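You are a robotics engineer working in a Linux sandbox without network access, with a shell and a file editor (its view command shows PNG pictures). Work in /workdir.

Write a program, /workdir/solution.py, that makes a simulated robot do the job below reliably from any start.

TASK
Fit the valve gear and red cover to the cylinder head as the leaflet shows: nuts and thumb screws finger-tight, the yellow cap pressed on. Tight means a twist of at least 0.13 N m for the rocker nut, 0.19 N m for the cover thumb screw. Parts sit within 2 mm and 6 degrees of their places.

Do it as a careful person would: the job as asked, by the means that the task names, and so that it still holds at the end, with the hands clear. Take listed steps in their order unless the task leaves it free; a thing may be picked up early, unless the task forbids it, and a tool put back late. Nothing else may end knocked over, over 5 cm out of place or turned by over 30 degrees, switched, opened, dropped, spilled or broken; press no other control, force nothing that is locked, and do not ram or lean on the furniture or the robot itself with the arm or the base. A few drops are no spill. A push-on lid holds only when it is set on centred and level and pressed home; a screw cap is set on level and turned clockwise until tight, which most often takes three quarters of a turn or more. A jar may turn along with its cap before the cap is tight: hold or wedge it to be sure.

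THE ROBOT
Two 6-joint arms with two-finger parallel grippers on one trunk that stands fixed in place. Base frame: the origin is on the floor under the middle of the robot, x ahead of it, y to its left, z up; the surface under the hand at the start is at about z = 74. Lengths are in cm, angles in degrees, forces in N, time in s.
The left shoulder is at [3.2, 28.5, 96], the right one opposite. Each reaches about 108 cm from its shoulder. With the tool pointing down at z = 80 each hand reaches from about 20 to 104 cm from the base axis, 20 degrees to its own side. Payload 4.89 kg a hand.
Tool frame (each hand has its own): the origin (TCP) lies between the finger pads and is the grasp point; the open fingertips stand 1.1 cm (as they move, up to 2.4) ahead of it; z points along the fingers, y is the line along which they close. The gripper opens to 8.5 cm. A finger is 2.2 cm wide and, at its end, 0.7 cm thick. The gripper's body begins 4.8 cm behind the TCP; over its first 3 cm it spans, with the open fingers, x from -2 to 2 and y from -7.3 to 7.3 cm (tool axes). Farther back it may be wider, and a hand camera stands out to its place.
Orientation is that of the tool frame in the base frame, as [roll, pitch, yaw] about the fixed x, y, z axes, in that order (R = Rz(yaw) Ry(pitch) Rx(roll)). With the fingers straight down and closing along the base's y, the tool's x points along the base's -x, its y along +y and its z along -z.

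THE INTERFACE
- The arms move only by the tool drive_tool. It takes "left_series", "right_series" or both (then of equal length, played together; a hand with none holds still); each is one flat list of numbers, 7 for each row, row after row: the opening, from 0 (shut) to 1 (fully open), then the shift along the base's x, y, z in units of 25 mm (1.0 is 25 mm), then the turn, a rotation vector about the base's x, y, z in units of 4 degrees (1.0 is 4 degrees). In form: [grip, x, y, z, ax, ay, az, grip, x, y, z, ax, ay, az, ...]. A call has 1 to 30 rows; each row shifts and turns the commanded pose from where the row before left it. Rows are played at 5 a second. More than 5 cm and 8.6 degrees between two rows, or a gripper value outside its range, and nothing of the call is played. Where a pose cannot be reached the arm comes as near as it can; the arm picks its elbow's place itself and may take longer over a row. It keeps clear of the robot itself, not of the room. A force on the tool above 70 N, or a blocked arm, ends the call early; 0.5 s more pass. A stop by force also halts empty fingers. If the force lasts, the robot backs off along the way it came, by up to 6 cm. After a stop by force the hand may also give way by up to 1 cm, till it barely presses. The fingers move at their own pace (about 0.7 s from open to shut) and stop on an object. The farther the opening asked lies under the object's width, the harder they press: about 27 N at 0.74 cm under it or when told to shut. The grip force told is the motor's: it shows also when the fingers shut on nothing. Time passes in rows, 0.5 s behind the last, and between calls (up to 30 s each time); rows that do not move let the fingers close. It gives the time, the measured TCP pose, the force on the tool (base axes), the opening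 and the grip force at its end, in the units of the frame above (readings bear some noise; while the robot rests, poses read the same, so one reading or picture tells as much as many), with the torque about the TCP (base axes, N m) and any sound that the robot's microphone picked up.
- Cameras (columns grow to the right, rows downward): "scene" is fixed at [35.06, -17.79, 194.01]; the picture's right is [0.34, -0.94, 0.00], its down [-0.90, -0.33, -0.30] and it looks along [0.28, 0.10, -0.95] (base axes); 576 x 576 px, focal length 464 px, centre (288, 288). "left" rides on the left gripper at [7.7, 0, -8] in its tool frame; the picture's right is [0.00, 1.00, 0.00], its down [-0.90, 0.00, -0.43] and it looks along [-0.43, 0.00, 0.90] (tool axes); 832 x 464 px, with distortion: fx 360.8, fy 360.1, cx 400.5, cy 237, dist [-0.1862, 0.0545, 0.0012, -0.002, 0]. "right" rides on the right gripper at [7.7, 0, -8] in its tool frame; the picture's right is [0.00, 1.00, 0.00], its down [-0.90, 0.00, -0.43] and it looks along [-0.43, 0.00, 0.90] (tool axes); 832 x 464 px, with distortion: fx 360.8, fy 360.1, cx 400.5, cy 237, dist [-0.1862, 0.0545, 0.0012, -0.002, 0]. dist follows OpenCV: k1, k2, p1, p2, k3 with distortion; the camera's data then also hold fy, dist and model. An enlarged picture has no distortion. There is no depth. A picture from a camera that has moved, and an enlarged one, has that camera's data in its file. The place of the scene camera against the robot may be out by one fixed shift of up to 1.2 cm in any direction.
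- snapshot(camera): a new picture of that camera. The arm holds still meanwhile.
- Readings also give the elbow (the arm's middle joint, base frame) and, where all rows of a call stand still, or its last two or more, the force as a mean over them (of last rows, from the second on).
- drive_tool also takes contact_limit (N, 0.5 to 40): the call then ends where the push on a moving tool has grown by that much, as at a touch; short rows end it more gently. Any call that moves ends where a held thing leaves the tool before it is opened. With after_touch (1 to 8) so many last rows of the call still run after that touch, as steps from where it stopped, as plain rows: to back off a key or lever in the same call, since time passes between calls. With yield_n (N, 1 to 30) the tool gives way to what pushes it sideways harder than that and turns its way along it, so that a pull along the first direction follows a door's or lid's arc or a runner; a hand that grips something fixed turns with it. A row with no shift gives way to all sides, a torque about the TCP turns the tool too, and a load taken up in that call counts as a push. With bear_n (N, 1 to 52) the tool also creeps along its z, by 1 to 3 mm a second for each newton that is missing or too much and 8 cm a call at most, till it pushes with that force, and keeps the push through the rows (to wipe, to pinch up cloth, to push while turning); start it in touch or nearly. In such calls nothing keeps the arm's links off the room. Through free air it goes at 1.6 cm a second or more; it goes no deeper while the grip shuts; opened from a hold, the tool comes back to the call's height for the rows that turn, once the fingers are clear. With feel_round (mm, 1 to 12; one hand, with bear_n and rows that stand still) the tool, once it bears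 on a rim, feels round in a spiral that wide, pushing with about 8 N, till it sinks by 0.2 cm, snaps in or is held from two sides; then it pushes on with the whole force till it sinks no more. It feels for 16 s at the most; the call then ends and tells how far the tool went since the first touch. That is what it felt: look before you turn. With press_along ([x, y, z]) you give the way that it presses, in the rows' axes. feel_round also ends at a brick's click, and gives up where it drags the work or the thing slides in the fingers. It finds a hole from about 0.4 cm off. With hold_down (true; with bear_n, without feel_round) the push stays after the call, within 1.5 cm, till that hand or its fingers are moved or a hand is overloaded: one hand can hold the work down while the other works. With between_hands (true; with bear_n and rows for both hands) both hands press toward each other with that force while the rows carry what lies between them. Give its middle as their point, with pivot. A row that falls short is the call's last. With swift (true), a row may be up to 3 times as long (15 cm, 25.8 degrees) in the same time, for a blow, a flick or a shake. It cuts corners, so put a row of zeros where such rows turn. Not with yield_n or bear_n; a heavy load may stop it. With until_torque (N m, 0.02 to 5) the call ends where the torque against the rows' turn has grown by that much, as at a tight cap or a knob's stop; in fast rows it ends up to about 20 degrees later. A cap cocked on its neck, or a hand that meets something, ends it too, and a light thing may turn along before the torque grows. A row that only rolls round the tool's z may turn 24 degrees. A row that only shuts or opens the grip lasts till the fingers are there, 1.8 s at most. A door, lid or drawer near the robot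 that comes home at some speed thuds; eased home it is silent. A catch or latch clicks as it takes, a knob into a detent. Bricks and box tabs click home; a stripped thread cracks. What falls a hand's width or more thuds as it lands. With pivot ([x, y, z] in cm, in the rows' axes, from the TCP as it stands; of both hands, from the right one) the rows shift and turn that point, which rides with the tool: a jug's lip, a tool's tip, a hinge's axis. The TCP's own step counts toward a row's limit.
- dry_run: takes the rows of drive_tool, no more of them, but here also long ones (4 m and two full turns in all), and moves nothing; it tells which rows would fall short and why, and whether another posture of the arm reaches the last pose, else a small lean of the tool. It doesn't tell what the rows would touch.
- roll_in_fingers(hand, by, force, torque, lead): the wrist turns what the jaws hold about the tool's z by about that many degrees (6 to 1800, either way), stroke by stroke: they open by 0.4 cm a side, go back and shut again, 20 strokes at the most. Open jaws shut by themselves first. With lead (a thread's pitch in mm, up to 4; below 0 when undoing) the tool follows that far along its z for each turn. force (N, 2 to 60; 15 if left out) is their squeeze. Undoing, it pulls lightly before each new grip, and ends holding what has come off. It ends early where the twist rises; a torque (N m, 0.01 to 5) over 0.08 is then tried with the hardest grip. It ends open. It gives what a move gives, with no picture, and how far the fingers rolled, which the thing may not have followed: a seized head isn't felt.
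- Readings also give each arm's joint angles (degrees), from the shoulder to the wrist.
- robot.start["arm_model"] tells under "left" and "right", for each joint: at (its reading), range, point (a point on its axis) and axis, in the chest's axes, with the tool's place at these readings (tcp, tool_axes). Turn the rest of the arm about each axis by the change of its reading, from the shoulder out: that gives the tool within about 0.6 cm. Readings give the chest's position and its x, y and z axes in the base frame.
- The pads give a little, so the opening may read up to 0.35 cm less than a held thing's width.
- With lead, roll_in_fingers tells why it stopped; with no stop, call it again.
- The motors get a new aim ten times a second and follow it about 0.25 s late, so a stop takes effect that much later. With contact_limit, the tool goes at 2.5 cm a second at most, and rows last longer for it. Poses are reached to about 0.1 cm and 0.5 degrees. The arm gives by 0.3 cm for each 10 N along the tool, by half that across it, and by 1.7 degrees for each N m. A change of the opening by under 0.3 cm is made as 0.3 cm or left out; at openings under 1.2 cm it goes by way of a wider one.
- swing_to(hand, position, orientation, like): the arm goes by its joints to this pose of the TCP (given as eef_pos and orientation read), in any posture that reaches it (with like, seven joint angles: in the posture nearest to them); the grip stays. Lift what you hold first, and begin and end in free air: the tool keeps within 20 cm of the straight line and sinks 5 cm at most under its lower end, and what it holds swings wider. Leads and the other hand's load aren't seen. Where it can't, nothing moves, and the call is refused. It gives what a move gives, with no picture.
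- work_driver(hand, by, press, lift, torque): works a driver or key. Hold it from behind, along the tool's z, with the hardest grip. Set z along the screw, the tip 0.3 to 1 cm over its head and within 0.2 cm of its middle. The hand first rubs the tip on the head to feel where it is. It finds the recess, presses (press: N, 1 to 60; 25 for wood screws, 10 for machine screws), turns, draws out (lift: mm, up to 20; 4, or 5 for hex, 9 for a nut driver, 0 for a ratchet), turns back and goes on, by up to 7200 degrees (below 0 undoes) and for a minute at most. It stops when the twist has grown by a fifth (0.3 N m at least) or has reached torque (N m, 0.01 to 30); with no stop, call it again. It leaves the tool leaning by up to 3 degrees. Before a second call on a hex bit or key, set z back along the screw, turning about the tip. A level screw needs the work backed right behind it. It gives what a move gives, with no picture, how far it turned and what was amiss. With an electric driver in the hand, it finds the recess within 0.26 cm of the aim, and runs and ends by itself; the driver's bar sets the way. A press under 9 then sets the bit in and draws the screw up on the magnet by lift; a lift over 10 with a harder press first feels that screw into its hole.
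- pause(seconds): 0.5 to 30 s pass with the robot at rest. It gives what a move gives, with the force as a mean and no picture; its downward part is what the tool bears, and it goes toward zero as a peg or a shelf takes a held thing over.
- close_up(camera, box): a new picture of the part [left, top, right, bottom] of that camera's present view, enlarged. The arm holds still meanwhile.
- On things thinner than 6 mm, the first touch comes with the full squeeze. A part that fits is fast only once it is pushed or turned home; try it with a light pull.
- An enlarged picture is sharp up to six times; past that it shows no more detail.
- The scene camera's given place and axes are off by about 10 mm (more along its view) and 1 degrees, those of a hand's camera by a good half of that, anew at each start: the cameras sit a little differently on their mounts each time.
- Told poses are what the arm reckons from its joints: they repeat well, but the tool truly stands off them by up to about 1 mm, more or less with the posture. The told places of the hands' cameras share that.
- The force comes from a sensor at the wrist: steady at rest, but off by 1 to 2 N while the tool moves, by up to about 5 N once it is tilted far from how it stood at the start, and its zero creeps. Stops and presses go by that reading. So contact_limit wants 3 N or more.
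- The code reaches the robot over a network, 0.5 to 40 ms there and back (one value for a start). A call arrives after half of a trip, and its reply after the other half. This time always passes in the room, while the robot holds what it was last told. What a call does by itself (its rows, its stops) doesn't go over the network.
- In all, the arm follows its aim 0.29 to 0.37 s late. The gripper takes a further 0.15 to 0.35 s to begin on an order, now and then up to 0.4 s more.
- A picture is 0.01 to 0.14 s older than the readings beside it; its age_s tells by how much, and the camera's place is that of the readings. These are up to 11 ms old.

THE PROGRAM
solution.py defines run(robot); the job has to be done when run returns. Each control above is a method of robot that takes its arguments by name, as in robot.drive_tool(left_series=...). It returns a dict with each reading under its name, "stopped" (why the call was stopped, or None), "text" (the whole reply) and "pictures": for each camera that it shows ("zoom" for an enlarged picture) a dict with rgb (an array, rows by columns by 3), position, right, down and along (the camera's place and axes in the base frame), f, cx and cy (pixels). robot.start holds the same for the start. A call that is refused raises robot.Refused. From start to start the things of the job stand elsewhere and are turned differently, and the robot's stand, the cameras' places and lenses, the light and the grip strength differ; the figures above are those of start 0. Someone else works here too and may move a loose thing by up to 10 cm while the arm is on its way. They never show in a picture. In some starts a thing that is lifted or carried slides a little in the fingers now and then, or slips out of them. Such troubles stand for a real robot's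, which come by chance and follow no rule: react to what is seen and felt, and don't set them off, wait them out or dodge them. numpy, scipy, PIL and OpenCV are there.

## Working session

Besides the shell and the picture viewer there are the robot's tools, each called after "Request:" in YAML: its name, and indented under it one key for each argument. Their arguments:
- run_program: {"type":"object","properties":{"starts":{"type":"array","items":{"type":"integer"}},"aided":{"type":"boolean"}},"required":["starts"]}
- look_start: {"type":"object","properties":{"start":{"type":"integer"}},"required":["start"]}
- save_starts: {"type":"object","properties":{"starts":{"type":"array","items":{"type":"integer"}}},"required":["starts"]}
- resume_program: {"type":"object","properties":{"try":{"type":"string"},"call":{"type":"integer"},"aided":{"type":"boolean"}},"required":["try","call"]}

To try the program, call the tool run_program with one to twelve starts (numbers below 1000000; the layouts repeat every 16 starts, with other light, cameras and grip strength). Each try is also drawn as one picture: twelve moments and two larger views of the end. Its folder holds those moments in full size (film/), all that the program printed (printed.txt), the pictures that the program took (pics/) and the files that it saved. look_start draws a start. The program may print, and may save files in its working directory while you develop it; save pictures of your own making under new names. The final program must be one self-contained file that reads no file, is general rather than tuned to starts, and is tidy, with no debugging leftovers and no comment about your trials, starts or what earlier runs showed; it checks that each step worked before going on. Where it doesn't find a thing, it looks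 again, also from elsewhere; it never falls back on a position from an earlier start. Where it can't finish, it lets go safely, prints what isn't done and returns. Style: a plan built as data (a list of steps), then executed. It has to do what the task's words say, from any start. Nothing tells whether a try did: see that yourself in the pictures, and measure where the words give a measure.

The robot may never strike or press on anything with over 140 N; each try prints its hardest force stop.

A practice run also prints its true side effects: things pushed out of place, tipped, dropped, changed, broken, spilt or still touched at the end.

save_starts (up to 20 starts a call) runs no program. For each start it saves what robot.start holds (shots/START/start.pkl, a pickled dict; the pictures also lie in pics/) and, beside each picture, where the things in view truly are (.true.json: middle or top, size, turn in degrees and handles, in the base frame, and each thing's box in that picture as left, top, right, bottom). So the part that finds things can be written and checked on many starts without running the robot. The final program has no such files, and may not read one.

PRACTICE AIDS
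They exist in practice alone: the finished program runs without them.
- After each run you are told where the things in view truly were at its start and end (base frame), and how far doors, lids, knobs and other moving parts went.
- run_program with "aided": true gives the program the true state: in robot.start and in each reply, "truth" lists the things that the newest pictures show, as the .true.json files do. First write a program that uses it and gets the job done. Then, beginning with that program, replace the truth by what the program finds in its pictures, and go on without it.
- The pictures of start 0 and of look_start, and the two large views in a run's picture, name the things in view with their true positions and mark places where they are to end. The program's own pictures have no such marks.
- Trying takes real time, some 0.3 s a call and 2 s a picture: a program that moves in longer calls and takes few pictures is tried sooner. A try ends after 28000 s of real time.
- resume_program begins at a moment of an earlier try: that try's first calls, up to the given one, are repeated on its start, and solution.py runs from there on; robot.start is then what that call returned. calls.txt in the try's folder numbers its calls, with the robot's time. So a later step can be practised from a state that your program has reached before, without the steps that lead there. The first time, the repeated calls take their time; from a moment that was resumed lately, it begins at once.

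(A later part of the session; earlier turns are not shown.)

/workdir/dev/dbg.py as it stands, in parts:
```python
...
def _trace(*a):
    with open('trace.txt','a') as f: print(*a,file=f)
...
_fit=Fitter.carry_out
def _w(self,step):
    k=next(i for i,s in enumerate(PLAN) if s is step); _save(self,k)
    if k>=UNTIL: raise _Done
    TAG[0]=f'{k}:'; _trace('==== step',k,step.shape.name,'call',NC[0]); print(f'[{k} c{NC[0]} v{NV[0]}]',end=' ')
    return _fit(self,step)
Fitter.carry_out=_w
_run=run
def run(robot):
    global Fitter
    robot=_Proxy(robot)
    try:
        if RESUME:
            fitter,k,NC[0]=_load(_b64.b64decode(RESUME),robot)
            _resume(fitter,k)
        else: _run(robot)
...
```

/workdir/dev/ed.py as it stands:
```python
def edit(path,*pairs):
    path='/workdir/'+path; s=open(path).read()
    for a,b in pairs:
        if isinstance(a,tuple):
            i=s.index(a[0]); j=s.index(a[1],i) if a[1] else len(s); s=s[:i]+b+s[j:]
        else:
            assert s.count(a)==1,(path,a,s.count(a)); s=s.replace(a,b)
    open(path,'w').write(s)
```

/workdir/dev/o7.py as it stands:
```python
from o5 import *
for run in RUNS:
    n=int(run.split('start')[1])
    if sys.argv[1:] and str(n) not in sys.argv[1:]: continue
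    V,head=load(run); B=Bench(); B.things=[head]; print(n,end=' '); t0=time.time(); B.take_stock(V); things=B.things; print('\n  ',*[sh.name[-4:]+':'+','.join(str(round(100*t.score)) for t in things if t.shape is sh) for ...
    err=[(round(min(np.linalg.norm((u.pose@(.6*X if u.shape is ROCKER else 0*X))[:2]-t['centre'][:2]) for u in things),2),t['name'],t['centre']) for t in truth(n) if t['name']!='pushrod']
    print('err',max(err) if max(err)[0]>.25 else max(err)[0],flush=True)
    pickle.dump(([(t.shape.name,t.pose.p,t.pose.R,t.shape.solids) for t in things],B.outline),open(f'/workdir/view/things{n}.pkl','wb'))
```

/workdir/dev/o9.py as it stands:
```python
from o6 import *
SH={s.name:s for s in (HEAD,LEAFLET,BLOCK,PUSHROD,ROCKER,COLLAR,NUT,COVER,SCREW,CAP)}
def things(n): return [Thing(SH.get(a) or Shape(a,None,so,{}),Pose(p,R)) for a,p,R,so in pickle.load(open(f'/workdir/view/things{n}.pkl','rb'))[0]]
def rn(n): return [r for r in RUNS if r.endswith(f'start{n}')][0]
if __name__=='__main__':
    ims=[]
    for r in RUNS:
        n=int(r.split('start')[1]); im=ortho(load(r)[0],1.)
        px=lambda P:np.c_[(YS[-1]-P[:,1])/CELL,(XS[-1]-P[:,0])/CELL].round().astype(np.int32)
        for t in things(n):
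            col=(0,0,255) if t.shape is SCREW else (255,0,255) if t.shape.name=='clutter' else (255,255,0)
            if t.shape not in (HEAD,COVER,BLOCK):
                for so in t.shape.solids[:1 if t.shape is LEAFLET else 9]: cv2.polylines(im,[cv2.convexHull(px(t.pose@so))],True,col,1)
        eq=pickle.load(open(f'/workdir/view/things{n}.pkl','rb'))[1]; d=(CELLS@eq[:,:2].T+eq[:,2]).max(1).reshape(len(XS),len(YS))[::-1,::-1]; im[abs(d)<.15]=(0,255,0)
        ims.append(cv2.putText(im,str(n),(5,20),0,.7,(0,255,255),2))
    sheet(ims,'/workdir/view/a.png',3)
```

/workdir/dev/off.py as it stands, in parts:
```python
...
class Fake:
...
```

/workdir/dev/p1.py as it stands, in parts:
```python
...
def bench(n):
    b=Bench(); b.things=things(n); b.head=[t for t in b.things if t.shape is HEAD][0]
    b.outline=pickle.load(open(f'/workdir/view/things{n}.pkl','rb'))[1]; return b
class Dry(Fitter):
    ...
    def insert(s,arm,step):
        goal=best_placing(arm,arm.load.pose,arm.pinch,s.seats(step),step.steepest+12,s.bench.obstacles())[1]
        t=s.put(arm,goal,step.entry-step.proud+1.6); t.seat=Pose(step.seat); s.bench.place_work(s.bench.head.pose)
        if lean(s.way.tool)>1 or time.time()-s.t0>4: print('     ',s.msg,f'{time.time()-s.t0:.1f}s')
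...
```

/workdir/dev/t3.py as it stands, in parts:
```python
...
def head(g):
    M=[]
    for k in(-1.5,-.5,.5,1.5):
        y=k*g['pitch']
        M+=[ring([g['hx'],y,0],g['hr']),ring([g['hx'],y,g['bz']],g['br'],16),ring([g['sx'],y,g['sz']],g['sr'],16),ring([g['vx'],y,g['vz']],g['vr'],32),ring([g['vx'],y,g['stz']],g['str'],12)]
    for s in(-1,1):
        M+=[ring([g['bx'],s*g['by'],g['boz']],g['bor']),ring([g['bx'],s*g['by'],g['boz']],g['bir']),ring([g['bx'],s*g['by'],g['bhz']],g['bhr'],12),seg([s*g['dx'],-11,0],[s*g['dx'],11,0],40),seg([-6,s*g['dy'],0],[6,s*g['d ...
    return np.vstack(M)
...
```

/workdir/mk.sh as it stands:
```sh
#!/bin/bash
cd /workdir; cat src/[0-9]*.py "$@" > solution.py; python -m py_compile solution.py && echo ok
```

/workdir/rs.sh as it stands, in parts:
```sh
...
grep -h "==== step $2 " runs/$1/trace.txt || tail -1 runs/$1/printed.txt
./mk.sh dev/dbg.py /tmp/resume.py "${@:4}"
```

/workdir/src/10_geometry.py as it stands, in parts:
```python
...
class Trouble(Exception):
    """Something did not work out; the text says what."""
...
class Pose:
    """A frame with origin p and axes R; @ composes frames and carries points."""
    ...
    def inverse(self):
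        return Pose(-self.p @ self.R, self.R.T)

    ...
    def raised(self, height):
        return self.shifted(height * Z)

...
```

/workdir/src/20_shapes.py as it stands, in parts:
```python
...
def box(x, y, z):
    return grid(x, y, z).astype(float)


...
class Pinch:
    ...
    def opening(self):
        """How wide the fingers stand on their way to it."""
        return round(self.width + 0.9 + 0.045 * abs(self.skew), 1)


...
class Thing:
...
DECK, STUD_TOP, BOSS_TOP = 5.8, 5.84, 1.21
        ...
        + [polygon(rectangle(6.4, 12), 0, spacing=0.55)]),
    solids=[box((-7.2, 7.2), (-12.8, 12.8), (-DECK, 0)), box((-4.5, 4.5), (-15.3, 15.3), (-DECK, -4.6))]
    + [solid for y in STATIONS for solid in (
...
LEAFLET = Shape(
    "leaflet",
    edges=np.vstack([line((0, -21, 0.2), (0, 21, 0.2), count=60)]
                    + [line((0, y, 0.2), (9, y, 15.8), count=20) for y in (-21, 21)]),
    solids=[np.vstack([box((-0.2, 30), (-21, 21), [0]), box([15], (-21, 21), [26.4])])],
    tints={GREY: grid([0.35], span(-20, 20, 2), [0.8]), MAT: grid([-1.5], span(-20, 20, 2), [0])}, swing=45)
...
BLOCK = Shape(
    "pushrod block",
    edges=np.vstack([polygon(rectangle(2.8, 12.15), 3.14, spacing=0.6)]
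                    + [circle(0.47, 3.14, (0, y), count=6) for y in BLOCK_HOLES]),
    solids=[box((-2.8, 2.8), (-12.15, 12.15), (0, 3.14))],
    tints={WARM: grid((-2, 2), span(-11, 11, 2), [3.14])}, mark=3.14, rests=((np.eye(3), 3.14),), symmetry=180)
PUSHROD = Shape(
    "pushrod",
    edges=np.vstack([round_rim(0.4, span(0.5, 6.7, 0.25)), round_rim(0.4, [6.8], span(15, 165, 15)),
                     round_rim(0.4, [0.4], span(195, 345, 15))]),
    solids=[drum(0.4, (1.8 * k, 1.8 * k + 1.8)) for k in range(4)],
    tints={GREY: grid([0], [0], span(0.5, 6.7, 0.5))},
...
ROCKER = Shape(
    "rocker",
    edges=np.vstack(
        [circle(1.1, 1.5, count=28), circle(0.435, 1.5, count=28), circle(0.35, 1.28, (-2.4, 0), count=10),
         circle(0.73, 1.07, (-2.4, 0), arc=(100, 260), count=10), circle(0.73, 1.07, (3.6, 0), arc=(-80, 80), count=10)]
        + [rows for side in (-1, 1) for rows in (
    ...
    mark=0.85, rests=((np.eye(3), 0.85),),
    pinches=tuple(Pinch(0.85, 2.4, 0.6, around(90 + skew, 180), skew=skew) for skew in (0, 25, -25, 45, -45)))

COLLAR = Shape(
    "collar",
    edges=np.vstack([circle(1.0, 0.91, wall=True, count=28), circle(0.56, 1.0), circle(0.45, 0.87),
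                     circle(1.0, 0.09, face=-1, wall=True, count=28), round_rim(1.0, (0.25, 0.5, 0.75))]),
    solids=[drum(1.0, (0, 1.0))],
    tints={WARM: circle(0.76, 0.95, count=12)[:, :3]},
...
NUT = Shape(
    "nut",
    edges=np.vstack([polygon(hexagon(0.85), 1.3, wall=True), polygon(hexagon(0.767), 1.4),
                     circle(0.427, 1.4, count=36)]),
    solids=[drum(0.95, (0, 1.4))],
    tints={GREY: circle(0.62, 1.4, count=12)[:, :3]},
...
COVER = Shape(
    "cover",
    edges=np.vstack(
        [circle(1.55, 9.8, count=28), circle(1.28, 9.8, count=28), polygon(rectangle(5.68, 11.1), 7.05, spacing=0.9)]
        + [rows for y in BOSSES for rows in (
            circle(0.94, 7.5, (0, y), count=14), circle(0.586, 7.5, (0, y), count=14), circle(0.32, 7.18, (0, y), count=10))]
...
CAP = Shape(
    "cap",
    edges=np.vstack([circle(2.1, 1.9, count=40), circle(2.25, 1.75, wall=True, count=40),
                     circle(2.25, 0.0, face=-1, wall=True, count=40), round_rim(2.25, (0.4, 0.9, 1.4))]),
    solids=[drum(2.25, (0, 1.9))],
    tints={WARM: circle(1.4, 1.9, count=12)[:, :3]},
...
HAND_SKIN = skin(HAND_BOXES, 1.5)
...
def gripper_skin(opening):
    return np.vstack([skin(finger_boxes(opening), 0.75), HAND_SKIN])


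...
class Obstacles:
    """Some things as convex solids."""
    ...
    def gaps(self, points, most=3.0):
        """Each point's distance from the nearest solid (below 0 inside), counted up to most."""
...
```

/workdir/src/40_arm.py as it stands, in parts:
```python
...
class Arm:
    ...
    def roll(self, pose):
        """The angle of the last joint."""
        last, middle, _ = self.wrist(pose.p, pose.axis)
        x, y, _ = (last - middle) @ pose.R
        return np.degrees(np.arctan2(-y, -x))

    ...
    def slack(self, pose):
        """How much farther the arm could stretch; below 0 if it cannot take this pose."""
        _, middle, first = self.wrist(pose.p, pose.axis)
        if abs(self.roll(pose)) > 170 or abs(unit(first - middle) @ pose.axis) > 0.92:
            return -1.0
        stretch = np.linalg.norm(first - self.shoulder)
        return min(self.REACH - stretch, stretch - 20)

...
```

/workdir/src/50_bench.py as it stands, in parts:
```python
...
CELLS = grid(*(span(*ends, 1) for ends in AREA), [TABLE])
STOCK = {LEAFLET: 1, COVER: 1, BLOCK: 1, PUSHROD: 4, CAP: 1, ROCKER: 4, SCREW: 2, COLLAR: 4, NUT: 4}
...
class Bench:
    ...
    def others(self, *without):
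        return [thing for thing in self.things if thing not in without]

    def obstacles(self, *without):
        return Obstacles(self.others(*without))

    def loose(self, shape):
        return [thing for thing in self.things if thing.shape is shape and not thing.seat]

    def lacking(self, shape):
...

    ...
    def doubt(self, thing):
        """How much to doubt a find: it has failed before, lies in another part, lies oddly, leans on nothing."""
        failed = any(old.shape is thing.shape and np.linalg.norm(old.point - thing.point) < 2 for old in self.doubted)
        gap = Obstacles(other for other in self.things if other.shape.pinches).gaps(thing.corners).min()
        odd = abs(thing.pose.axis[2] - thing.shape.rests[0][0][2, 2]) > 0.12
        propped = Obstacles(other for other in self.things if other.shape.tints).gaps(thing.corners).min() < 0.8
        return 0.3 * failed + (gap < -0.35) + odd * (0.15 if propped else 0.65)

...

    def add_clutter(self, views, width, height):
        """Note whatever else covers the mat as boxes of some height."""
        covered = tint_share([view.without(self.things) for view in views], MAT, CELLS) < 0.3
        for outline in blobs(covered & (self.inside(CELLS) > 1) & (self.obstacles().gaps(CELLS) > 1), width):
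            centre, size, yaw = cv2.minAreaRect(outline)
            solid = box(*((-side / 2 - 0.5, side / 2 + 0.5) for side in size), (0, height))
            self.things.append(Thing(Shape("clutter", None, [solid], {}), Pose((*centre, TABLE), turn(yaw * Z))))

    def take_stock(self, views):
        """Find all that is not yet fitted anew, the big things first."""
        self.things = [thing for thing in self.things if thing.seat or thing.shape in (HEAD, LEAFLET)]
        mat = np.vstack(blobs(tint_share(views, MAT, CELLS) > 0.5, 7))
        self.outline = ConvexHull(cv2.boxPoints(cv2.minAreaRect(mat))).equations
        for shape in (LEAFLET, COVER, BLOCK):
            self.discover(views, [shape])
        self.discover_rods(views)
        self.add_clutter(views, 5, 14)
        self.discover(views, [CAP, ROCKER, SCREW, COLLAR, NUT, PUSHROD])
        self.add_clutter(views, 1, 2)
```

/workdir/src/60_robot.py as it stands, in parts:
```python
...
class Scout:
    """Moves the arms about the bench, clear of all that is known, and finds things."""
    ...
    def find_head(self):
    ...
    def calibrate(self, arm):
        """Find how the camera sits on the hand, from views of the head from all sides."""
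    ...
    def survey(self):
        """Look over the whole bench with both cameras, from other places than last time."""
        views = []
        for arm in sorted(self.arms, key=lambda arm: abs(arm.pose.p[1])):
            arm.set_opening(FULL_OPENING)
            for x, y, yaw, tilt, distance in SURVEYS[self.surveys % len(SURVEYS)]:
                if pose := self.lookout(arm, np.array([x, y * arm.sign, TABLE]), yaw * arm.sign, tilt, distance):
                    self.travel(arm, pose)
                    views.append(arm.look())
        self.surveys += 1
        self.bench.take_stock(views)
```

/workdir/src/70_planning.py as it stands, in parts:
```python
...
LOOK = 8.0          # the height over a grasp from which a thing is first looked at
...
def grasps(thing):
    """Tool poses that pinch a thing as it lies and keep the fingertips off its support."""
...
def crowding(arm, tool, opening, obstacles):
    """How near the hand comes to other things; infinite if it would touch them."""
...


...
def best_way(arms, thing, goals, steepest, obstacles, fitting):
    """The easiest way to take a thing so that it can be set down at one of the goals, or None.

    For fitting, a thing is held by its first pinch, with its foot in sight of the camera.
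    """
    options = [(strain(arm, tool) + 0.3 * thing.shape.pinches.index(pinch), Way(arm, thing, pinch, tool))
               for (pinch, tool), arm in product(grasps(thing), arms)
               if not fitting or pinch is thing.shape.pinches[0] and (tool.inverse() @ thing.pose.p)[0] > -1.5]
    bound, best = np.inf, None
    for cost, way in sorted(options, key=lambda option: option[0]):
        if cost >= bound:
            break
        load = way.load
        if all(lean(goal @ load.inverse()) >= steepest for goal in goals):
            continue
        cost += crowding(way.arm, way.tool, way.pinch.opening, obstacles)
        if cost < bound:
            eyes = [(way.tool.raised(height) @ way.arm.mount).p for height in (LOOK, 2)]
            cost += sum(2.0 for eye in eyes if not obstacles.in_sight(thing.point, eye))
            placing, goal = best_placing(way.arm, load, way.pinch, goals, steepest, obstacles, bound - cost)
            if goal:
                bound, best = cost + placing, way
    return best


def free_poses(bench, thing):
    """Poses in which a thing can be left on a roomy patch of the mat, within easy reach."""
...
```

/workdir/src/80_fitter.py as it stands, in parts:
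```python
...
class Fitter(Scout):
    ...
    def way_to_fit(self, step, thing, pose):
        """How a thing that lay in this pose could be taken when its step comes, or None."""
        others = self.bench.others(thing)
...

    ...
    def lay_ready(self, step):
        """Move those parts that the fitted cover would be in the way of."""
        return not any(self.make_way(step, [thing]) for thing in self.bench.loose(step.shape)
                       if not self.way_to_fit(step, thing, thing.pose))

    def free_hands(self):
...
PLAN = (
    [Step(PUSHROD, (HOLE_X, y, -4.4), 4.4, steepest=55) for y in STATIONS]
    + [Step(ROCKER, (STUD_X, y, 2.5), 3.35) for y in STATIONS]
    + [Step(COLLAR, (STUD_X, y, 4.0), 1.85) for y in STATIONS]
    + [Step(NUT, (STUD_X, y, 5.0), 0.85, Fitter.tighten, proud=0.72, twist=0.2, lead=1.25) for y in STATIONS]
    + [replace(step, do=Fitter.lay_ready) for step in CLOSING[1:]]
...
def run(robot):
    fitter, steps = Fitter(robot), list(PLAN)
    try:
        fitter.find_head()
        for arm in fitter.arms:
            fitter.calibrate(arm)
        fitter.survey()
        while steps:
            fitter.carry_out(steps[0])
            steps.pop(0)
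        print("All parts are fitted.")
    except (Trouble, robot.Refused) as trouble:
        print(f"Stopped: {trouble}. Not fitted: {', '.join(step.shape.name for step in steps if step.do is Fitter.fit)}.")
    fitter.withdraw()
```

View /workdir/view/a.png

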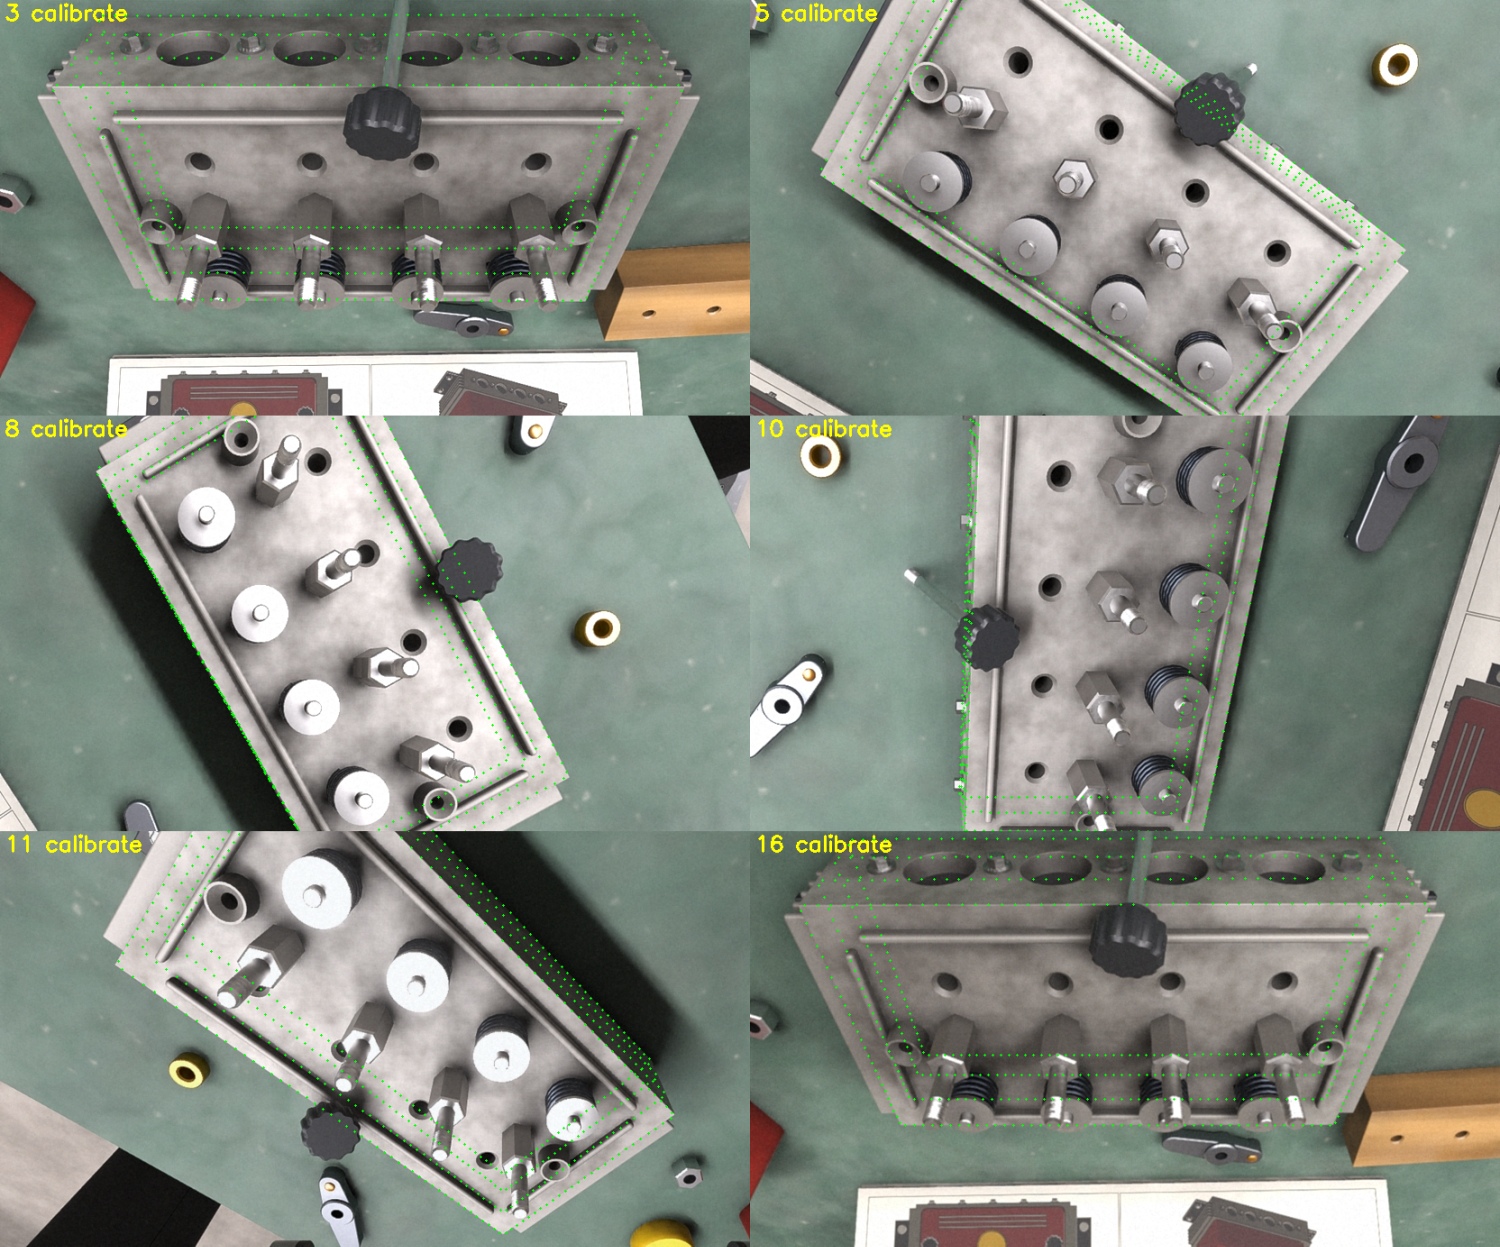

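```bash
cd /workdir && cat > /tmp/e.py <<'E'
import sys; sys.path.insert(0,'dev')
from ed import edit
edit('src/20_shapes.py',
("solids=[box((-7.2, 7.2), (-12.8, 12.8), (-DECK, 0)), box((-4.5, 4.5), (-15.3, 15.3), (-DECK, -4.6))]","""solids=[box((-6.5, 6.5), (-12.1, 12.1), (-DECK, 0)), box((-6, 6), (-13.4, 13.4), (-DECK, -0.3)),
            box((-7, -6), (-10.2, 10.2), (-3.6, -2.2)), box((-4.5, 4.5), (-15.3, 15.3), (-DECK, -4.6))]"""),
("0.045 * abs(self.skew)","0.055 * abs(self.skew)"),("(0, 25, -25, 45, -45)","(0, 25, -25, 50, -50)"))
edit('src/70_planning.py',("0.3 * thing.shape.pinches.index(pinch)","1.0 * (pinch is not thing.shape.pinches[0]) + abs(pinch.skew) / 25"))
edit('src/50_bench.py',
("""        gap = Obstacles(other for other in self.things if other.shape.pinches).gaps(thing.corners).min()
""","""        double = any(old.shape is thing.shape and np.linalg.norm(old.point - thing.point) < 0.85 * old.shape.pinches[0].width
                     for old in self.things)
"""),("(gap < -0.35)","double"),("it has failed before, lies in another part, lies oddly, leans on nothing","it has failed before, doubles another, lies oddly, leans on nothing"))
edit('src/50_bench.py',("""        double = any(old.shape is thing.shape and np.linalg.norm(old.point - thing.point) < 0.85 * old.shape.pinches[0].width
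                     for old in self.things)
""","""        double = any(np.linalg.norm(old.point - thing.point) < 0.85 * pinch.width
                     for old in self.loose(thing.shape) for pinch in thing.shape.pinches[:1])
"""))
E
python /tmp/e.py && ./mk.sh && export OMP_NUM_THREADS=1 OPENBLAS_NUM_THREADS=1 && cd dev && (python o7.py 8 & python o7.py 9; wait) && (python p1.py 8 10 > /tmp/a.txt 2>&1 & python p1.py 9 5 > /tmp/b.txt 2>&1; wait; cat /tmp/a.txt /tmp/b.txt | grep -v "^   .*pushrod" | cut -c1-200)
```

```text
ok
8 
   flet:117 over:108 lock:105 hrod:37,33,30,29 cap:113 cker:104,104,101,98 crew:97,77 llar:110,109,107,100 nut:107,106,97,96 60s err 0.13
9 
   flet:111 over:113 lock:104 hrod:44,38,36,35 cap:109 cker:100,98,93,91 crew:92,75 llar:108,100,98,97 nut:100,93,90,83 70s err 0.11
== 8 [66.98 -2.99 79.82]
      thumb screw  [56.4 35.4 75.5] l lean 40 roll -29 pinch 2.7 0.0 at [0.   0.   1.69] -> lean 42 up 103 1.3s
FAIL there is no way to take a thumb screw [array([71.2,  4. , 80.6])] 18.5s
== 10 [71.99 -8.07 79.79]
RELAY thumb screw  [92.9 25.6 75.4] l lean 8 roll -81 pinch 2.7 0.0 at [ 0.   -0.    1.27] -> lean 8 up 83 [63. 28. 75.] 2.3s
RELAY rocker       [103.4  21.   74.8] l lean 40 roll -6 pinch 2.4 -50 at [0.7 0.  1.9] -> lean 40 up 83 [57. 18. 74.] 1.5s
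RELAY thumb screw  [64.6  6.1 75.4] l lean 11 roll 14 pinch 1.85 0.0 at [-0.   -0.    2.76] -> lean 11 up 86 [70. 13. 75.] 12.6s
      thumb screw  [70.  21.9 75.4] l lean 40 roll 78 pinch 2.7 0.0 at [0.   0.   1.69] -> lean 42 up 101 0.3s
      thumb screw  [54.1 28.  75.4] r lean 40 roll 132 pinch 2.7 0.0 at [-0.   -0.    1.69] -> lean 42 up 99 0.2s
== 9 [67.06  1.96 79.82]
RELAY rocker       [55.8 -4.6 74.8] r lean 16 roll 34 pinch 2.4 0 at [-0.   -0.    2.04] -> lean 16 up 81 [53.  0. 74.] 2.1s
      thumb screw  [90.2 33.8 75.4] l lean 16 roll 32 pinch 2.7 0.0 at [-0.   0.   1.4] -> lean 65 up 102 0.4s
FAIL there is no way to take a thumb screw [array([75.9,  1.2, 75.4])] 13.7s
== 5 [56.98 -8.   79.73]
RELAY thumb screw  [66.8 -9.7 75.5] r lean 17 roll -21 pinch 1.85 0.0 at [0.   0.   2.76] -> lean 18 up 90 [ 48. -35.  75.] 14.0s
      thumb screw  [ 55.2 -30.5  75.4] r lean 24 roll 25 pinch 2.7 0.0 at [-0.   -0.    1.51] -> lean 58 up 98 0.3s
      thumb screw  [58.  21.4 75.4] l lean 40 roll 109 pinch 2.7 0.0 at [-0.   -0.    1.69] -> lean 41 up 99 0.4s
```

```bash
cd /workdir/dev && cat > q.py <<'E'
from p1 import *
for n,pt in ((9,(75.9,1.1,75.4)),):
    f=Dry(Fake(n)); f.bench=b=bench(n); t=min(b.things,key=lambda t:np.linalg.norm(t.point-pt)); print(n,t.pose.p,t.pose.axis,b.head.pose.p)
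    b.things=[u for u in b.things if u.shape not in (ROCKER,NUT,COLLAR,PUSHROD) or u is t]
    for k,step in enumerate(PLAN[:16]): b.things.append(Thing(step.shape,b.head.pose@Pose(step.seat),seat=Pose(step.seat)))
    rows=[]
    for pinch,tool in grasps(t):
        for arm in f.arms:
            if min(arm.slack(tool),arm.slack(tool.raised(LOOK)))<0: continue
            body=arm.body(tool,gripper_skin(pinch.opening)); k=len(gripper_skin(pinch.opening))-len(HAND_SKIN); pad=np.where(np.arange(len(body))>=k,.5,0)
            g=min((((Obstacles([o]).gaps(body)-pad).min(),o.shape.name,(Obstacles([o]).gaps(body)-pad).argmin()) for o in b.others(t)),key=lambda a:a[0])
            rows.append((min(arm.slack(tool),arm.slack(tool.raised(LOOK)),g[0]*3),arm.side,pinch.width,pinch.skew,tool.axis,round(arm.slack(tool),1),round(arm.slack(tool.raised(LOOK)),1),round(arm.roll(tool)),round(g[0],2),g[1],(tool.inverse()@body[g[2]]),crowding(arm,tool,pinch.opening,b.obstacles(t))))
    for r in sorted(rows,key=lambda r:-r[0])[:10]: print('  ',*r[1:])
    print([(u.shape.name,u.pose.p) for u in b.things if u.shape in (LEAFLET,CAP,COVER,BLOCK) or u.shape.name=='clutter'])
    P=free_poses(b,t); print(len(P)); print(sum(bool(f.way_to_fit(PLAN[-2],t,p)) for p in P))
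E
export OMP_NUM_THREADS=1 OPENBLAS_NUM_THREADS=1; python q.py
```

```text
9 [75.89 -7.43 74.13] [0.   0.99 0.15] [67.06  1.96 79.82]
   left 0.55 0.0 [-0.45 -0.32 -0.84] 1.8 0.9 109 -0.08 clutter [-1.1   0.75  1.72] inf
   left 0.55 0.0 [-0.45 -0.32 -0.84] 1.8 0.9 -71 -0.08 clutter [ 1.1  -0.75  1.72] inf
   right 1.85 0.0 [-0.41  0.14 -0.9 ] 1.7 0.6 -13 -0.08 clutter [ 0.37 -2.1   2.32] inf
   right 1.85 0.0 [-0.41  0.14 -0.9 ] 1.7 0.6 167 -0.08 clutter [-0.37  2.1   2.32] inf
   left 0.55 0.0 [-0.41 -0.44 -0.79] 4.1 3.3 108 -0.1 clutter [-1.1   0.75  1.72] inf
   left 0.55 0.0 [-0.41 -0.44 -0.79] 4.1 3.3 -72 -0.1 clutter [ 1.1  -0.75  1.72] inf
   left 1.85 0.0 [-0.28  0.14 -0.95] 1.9 0.7 23 -0.19 clutter [ 1.1  -2.1   2.32] inf
   right 1.85 0.0 [-0.28  0.14 -0.95] 5.1 3.9 -15 -0.19 clutter [ 1.1  -2.1   2.32] inf
   left 1.85 0.0 [-0.28  0.14 -0.95] 1.9 0.7 -157 -0.19 clutter [-1.1   2.1   2.32] inf
   right 1.85 0.0 [-0.28  0.14 -0.95] 5.1 3.9 165 -0.19 clutter [-1.1   2.1   2.32] inf
[('leaflet', array([88.97,  3.58, 74.  ])), ('cover', array([ 77.28, -31.08,  74.  ])), ('pushrod block', array([76.52, 29.12, 74.  ])), ('clutter', array([ 89., -60.,  74.])), ('cap', array([ 53.49, -23.22,  74.  ])), ('clutter', array([107.5, -66.5,  74. ])), ('clutter', array([106.65, -62.05,  74.  ])), ('clutter', array([75., -1., 74.])), ('clutter', array([ 67. , -59.5,  74. ])), ('clutter', array([ 63., -65.,  74.])), ('clutter', array([ 62.5, -57. ,  74. ])), ('clutter', array([ 57.5, -58.5,  74. ])), ('clutter', array([ 53., -68.,  74.])), ('clutter', array([ 52.5, -55.5,  74. ]))]
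36
36
```

```bash
cd /workdir && cat > /tmp/e.py <<'E'
import sys; sys.path.insert(0,'dev')
from ed import edit
edit('src/50_bench.py',
("""        propped = Obstacles(other for other in self.things if other.shape.tints).gaps(thing.corners).min() < 0.8
        return 0.3 * failed + double + odd * (0.15 if propped else 0.65)""","""        gap = Obstacles(other for other in self.things if other.shape.tints).gaps(thing.corners).min()
        return 0.3 * failed + double + odd * (0.15 if abs(gap) < 0.8 else 0.65)"""),
("""    def add_clutter(self, views, width, height):
        \"\"\"Note whatever else covers the mat as boxes of some height.\"\"\"""","""    def add_clutter(self, views, width, height, apart):
        \"\"\"Note as boxes whatever else covers the mat, so far apart from known things and their shadows.\"\"\""""),
("(self.obstacles().gaps(CELLS) > 1), width)","(self.obstacles().gaps(CELLS, 9) > apart), width)"),
("self.add_clutter(views, 5, 14)","self.add_clutter(views, 5, 14, 1)"),("self.add_clutter(views, 1, 2)","self.add_clutter(views, 1, 2, 3)"))
edit('dev/dbg.py',("    return _fit(self,step)\n","""    return _fit(self,step)
_sv=Scout.survey
def _survey(self):
    _sv(self); b=self.bench; print('(survey c%d v%d lacks %s)'%(NC[0],NV[0],' '.join(s.name for s in STOCK for _ in range(b.lacking(s)))),end=' ')
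    _trace('   stock',*['\\n      %s %s %s %.2f'%(t.shape.name,t.point,t.pose.axis if not t.upright else '',t.score) for t in b.things if t.shape.pinches and not t.seat])
    if TRUTH[0]: _trace('   truth',*['\\n      %s'%({k:v for k,v in t.items() if k in ('name','centre','size','turn')},) for t in TRUTH[0]])
Scout.survey=_survey
"""))
E
python /tmp/e.py && ./mk.sh dev/dbg.py && export OMP_NUM_THREADS=1 OPENBLAS_NUM_THREADS=1 && cd dev && (python o7.py 8 & python o7.py 9; wait) && (python p1.py 8 > /tmp/a.txt 2>&1 & python p1.py 9 > /tmp/b.txt 2>&1; wait; cat /tmp/a.txt /tmp/b.txt | grep -v "^   .*pushrod" | cut -c1-200)
```

```text
ok
8 
   flet:117 over:108 lock:105 hrod:37,33,30,29 cap:113 cker:104,104,101,98 crew:97 llar:110,109,107,100 nut:107,106,97,96 64s err 0.13
9 
   flet:111 over:113 lock:104 hrod:44,38,36,35 cap:109 cker:100,98,93,91 crew:92,75 llar:108,100,98,97 nut:100,93,90,83 70s err 0.11
== 8 [66.98 -2.99 79.82]
      thumb screw  [56.4 35.4 75.5] l lean 40 roll -29 pinch 2.7 0.0 at [0.   0.   1.69] -> lean 42 up 103 0.6s
FAIL no thumb screw is in sight [] 0.0s
== 9 [67.06  1.96 79.82]
RELAY rocker       [55.8 -4.6 74.8] r lean 16 roll 34 pinch 2.4 0 at [-0.   -0.    2.04] -> lean 16 up 81 [53.  0. 74.] 2.2s
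RELAY thumb screw  [75.9  1.2 75.4] r lean 18 roll -15 pinch 1.85 0.0 at [-0.    0.    2.76] -> lean 16 up 90 [ 56. -43.  75.] 9.8s
      thumb screw  [ 56.  -34.1  75.4] r lean 40 roll 74 pinch 2.7 0.0 at [0.   0.   1.69] -> lean 42 up 99 0.3s
      thumb screw  [90.2 33.8 75.4] l lean 16 roll 32 pinch 2.7 0.0 at [-0.   0.   1.4] -> lean 65 up 98 0.2s
```

```bash
cd /workdir && cat > /tmp/e.py <<'E'
import sys; sys.path.insert(0,'dev')
from ed import edit
edit('src/60_robot.py',("""        self.bench.take_stock(views)
""","""        self.bench.take_stock(views)

    def get_ready(self):
        \"\"\"Find the head, calibrate both cameras on it, and find the parts.\"\"\"
        self.find_head()
        for arm in self.arms:
            self.calibrate(arm)
        self.survey()
        if any(self.bench.lacking(shape) for shape in STOCK):
            self.survey()
"""))
edit('src/80_fitter.py',("""        fitter.find_head()
        for arm in fitter.arms:
            fitter.calibrate(arm)
        fitter.survey()
""","        fitter.get_ready()\n"),
("""in the way of.\"\"\"
""","""in the way of.\"\"\"
        if self.bench.lacking(step.shape):
            raise Trouble(f"a {step.shape.name} is not in sight")
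"""))
E
python /tmp/e.py && ./mk.sh dev/dbg.py
```

```text
ok
```

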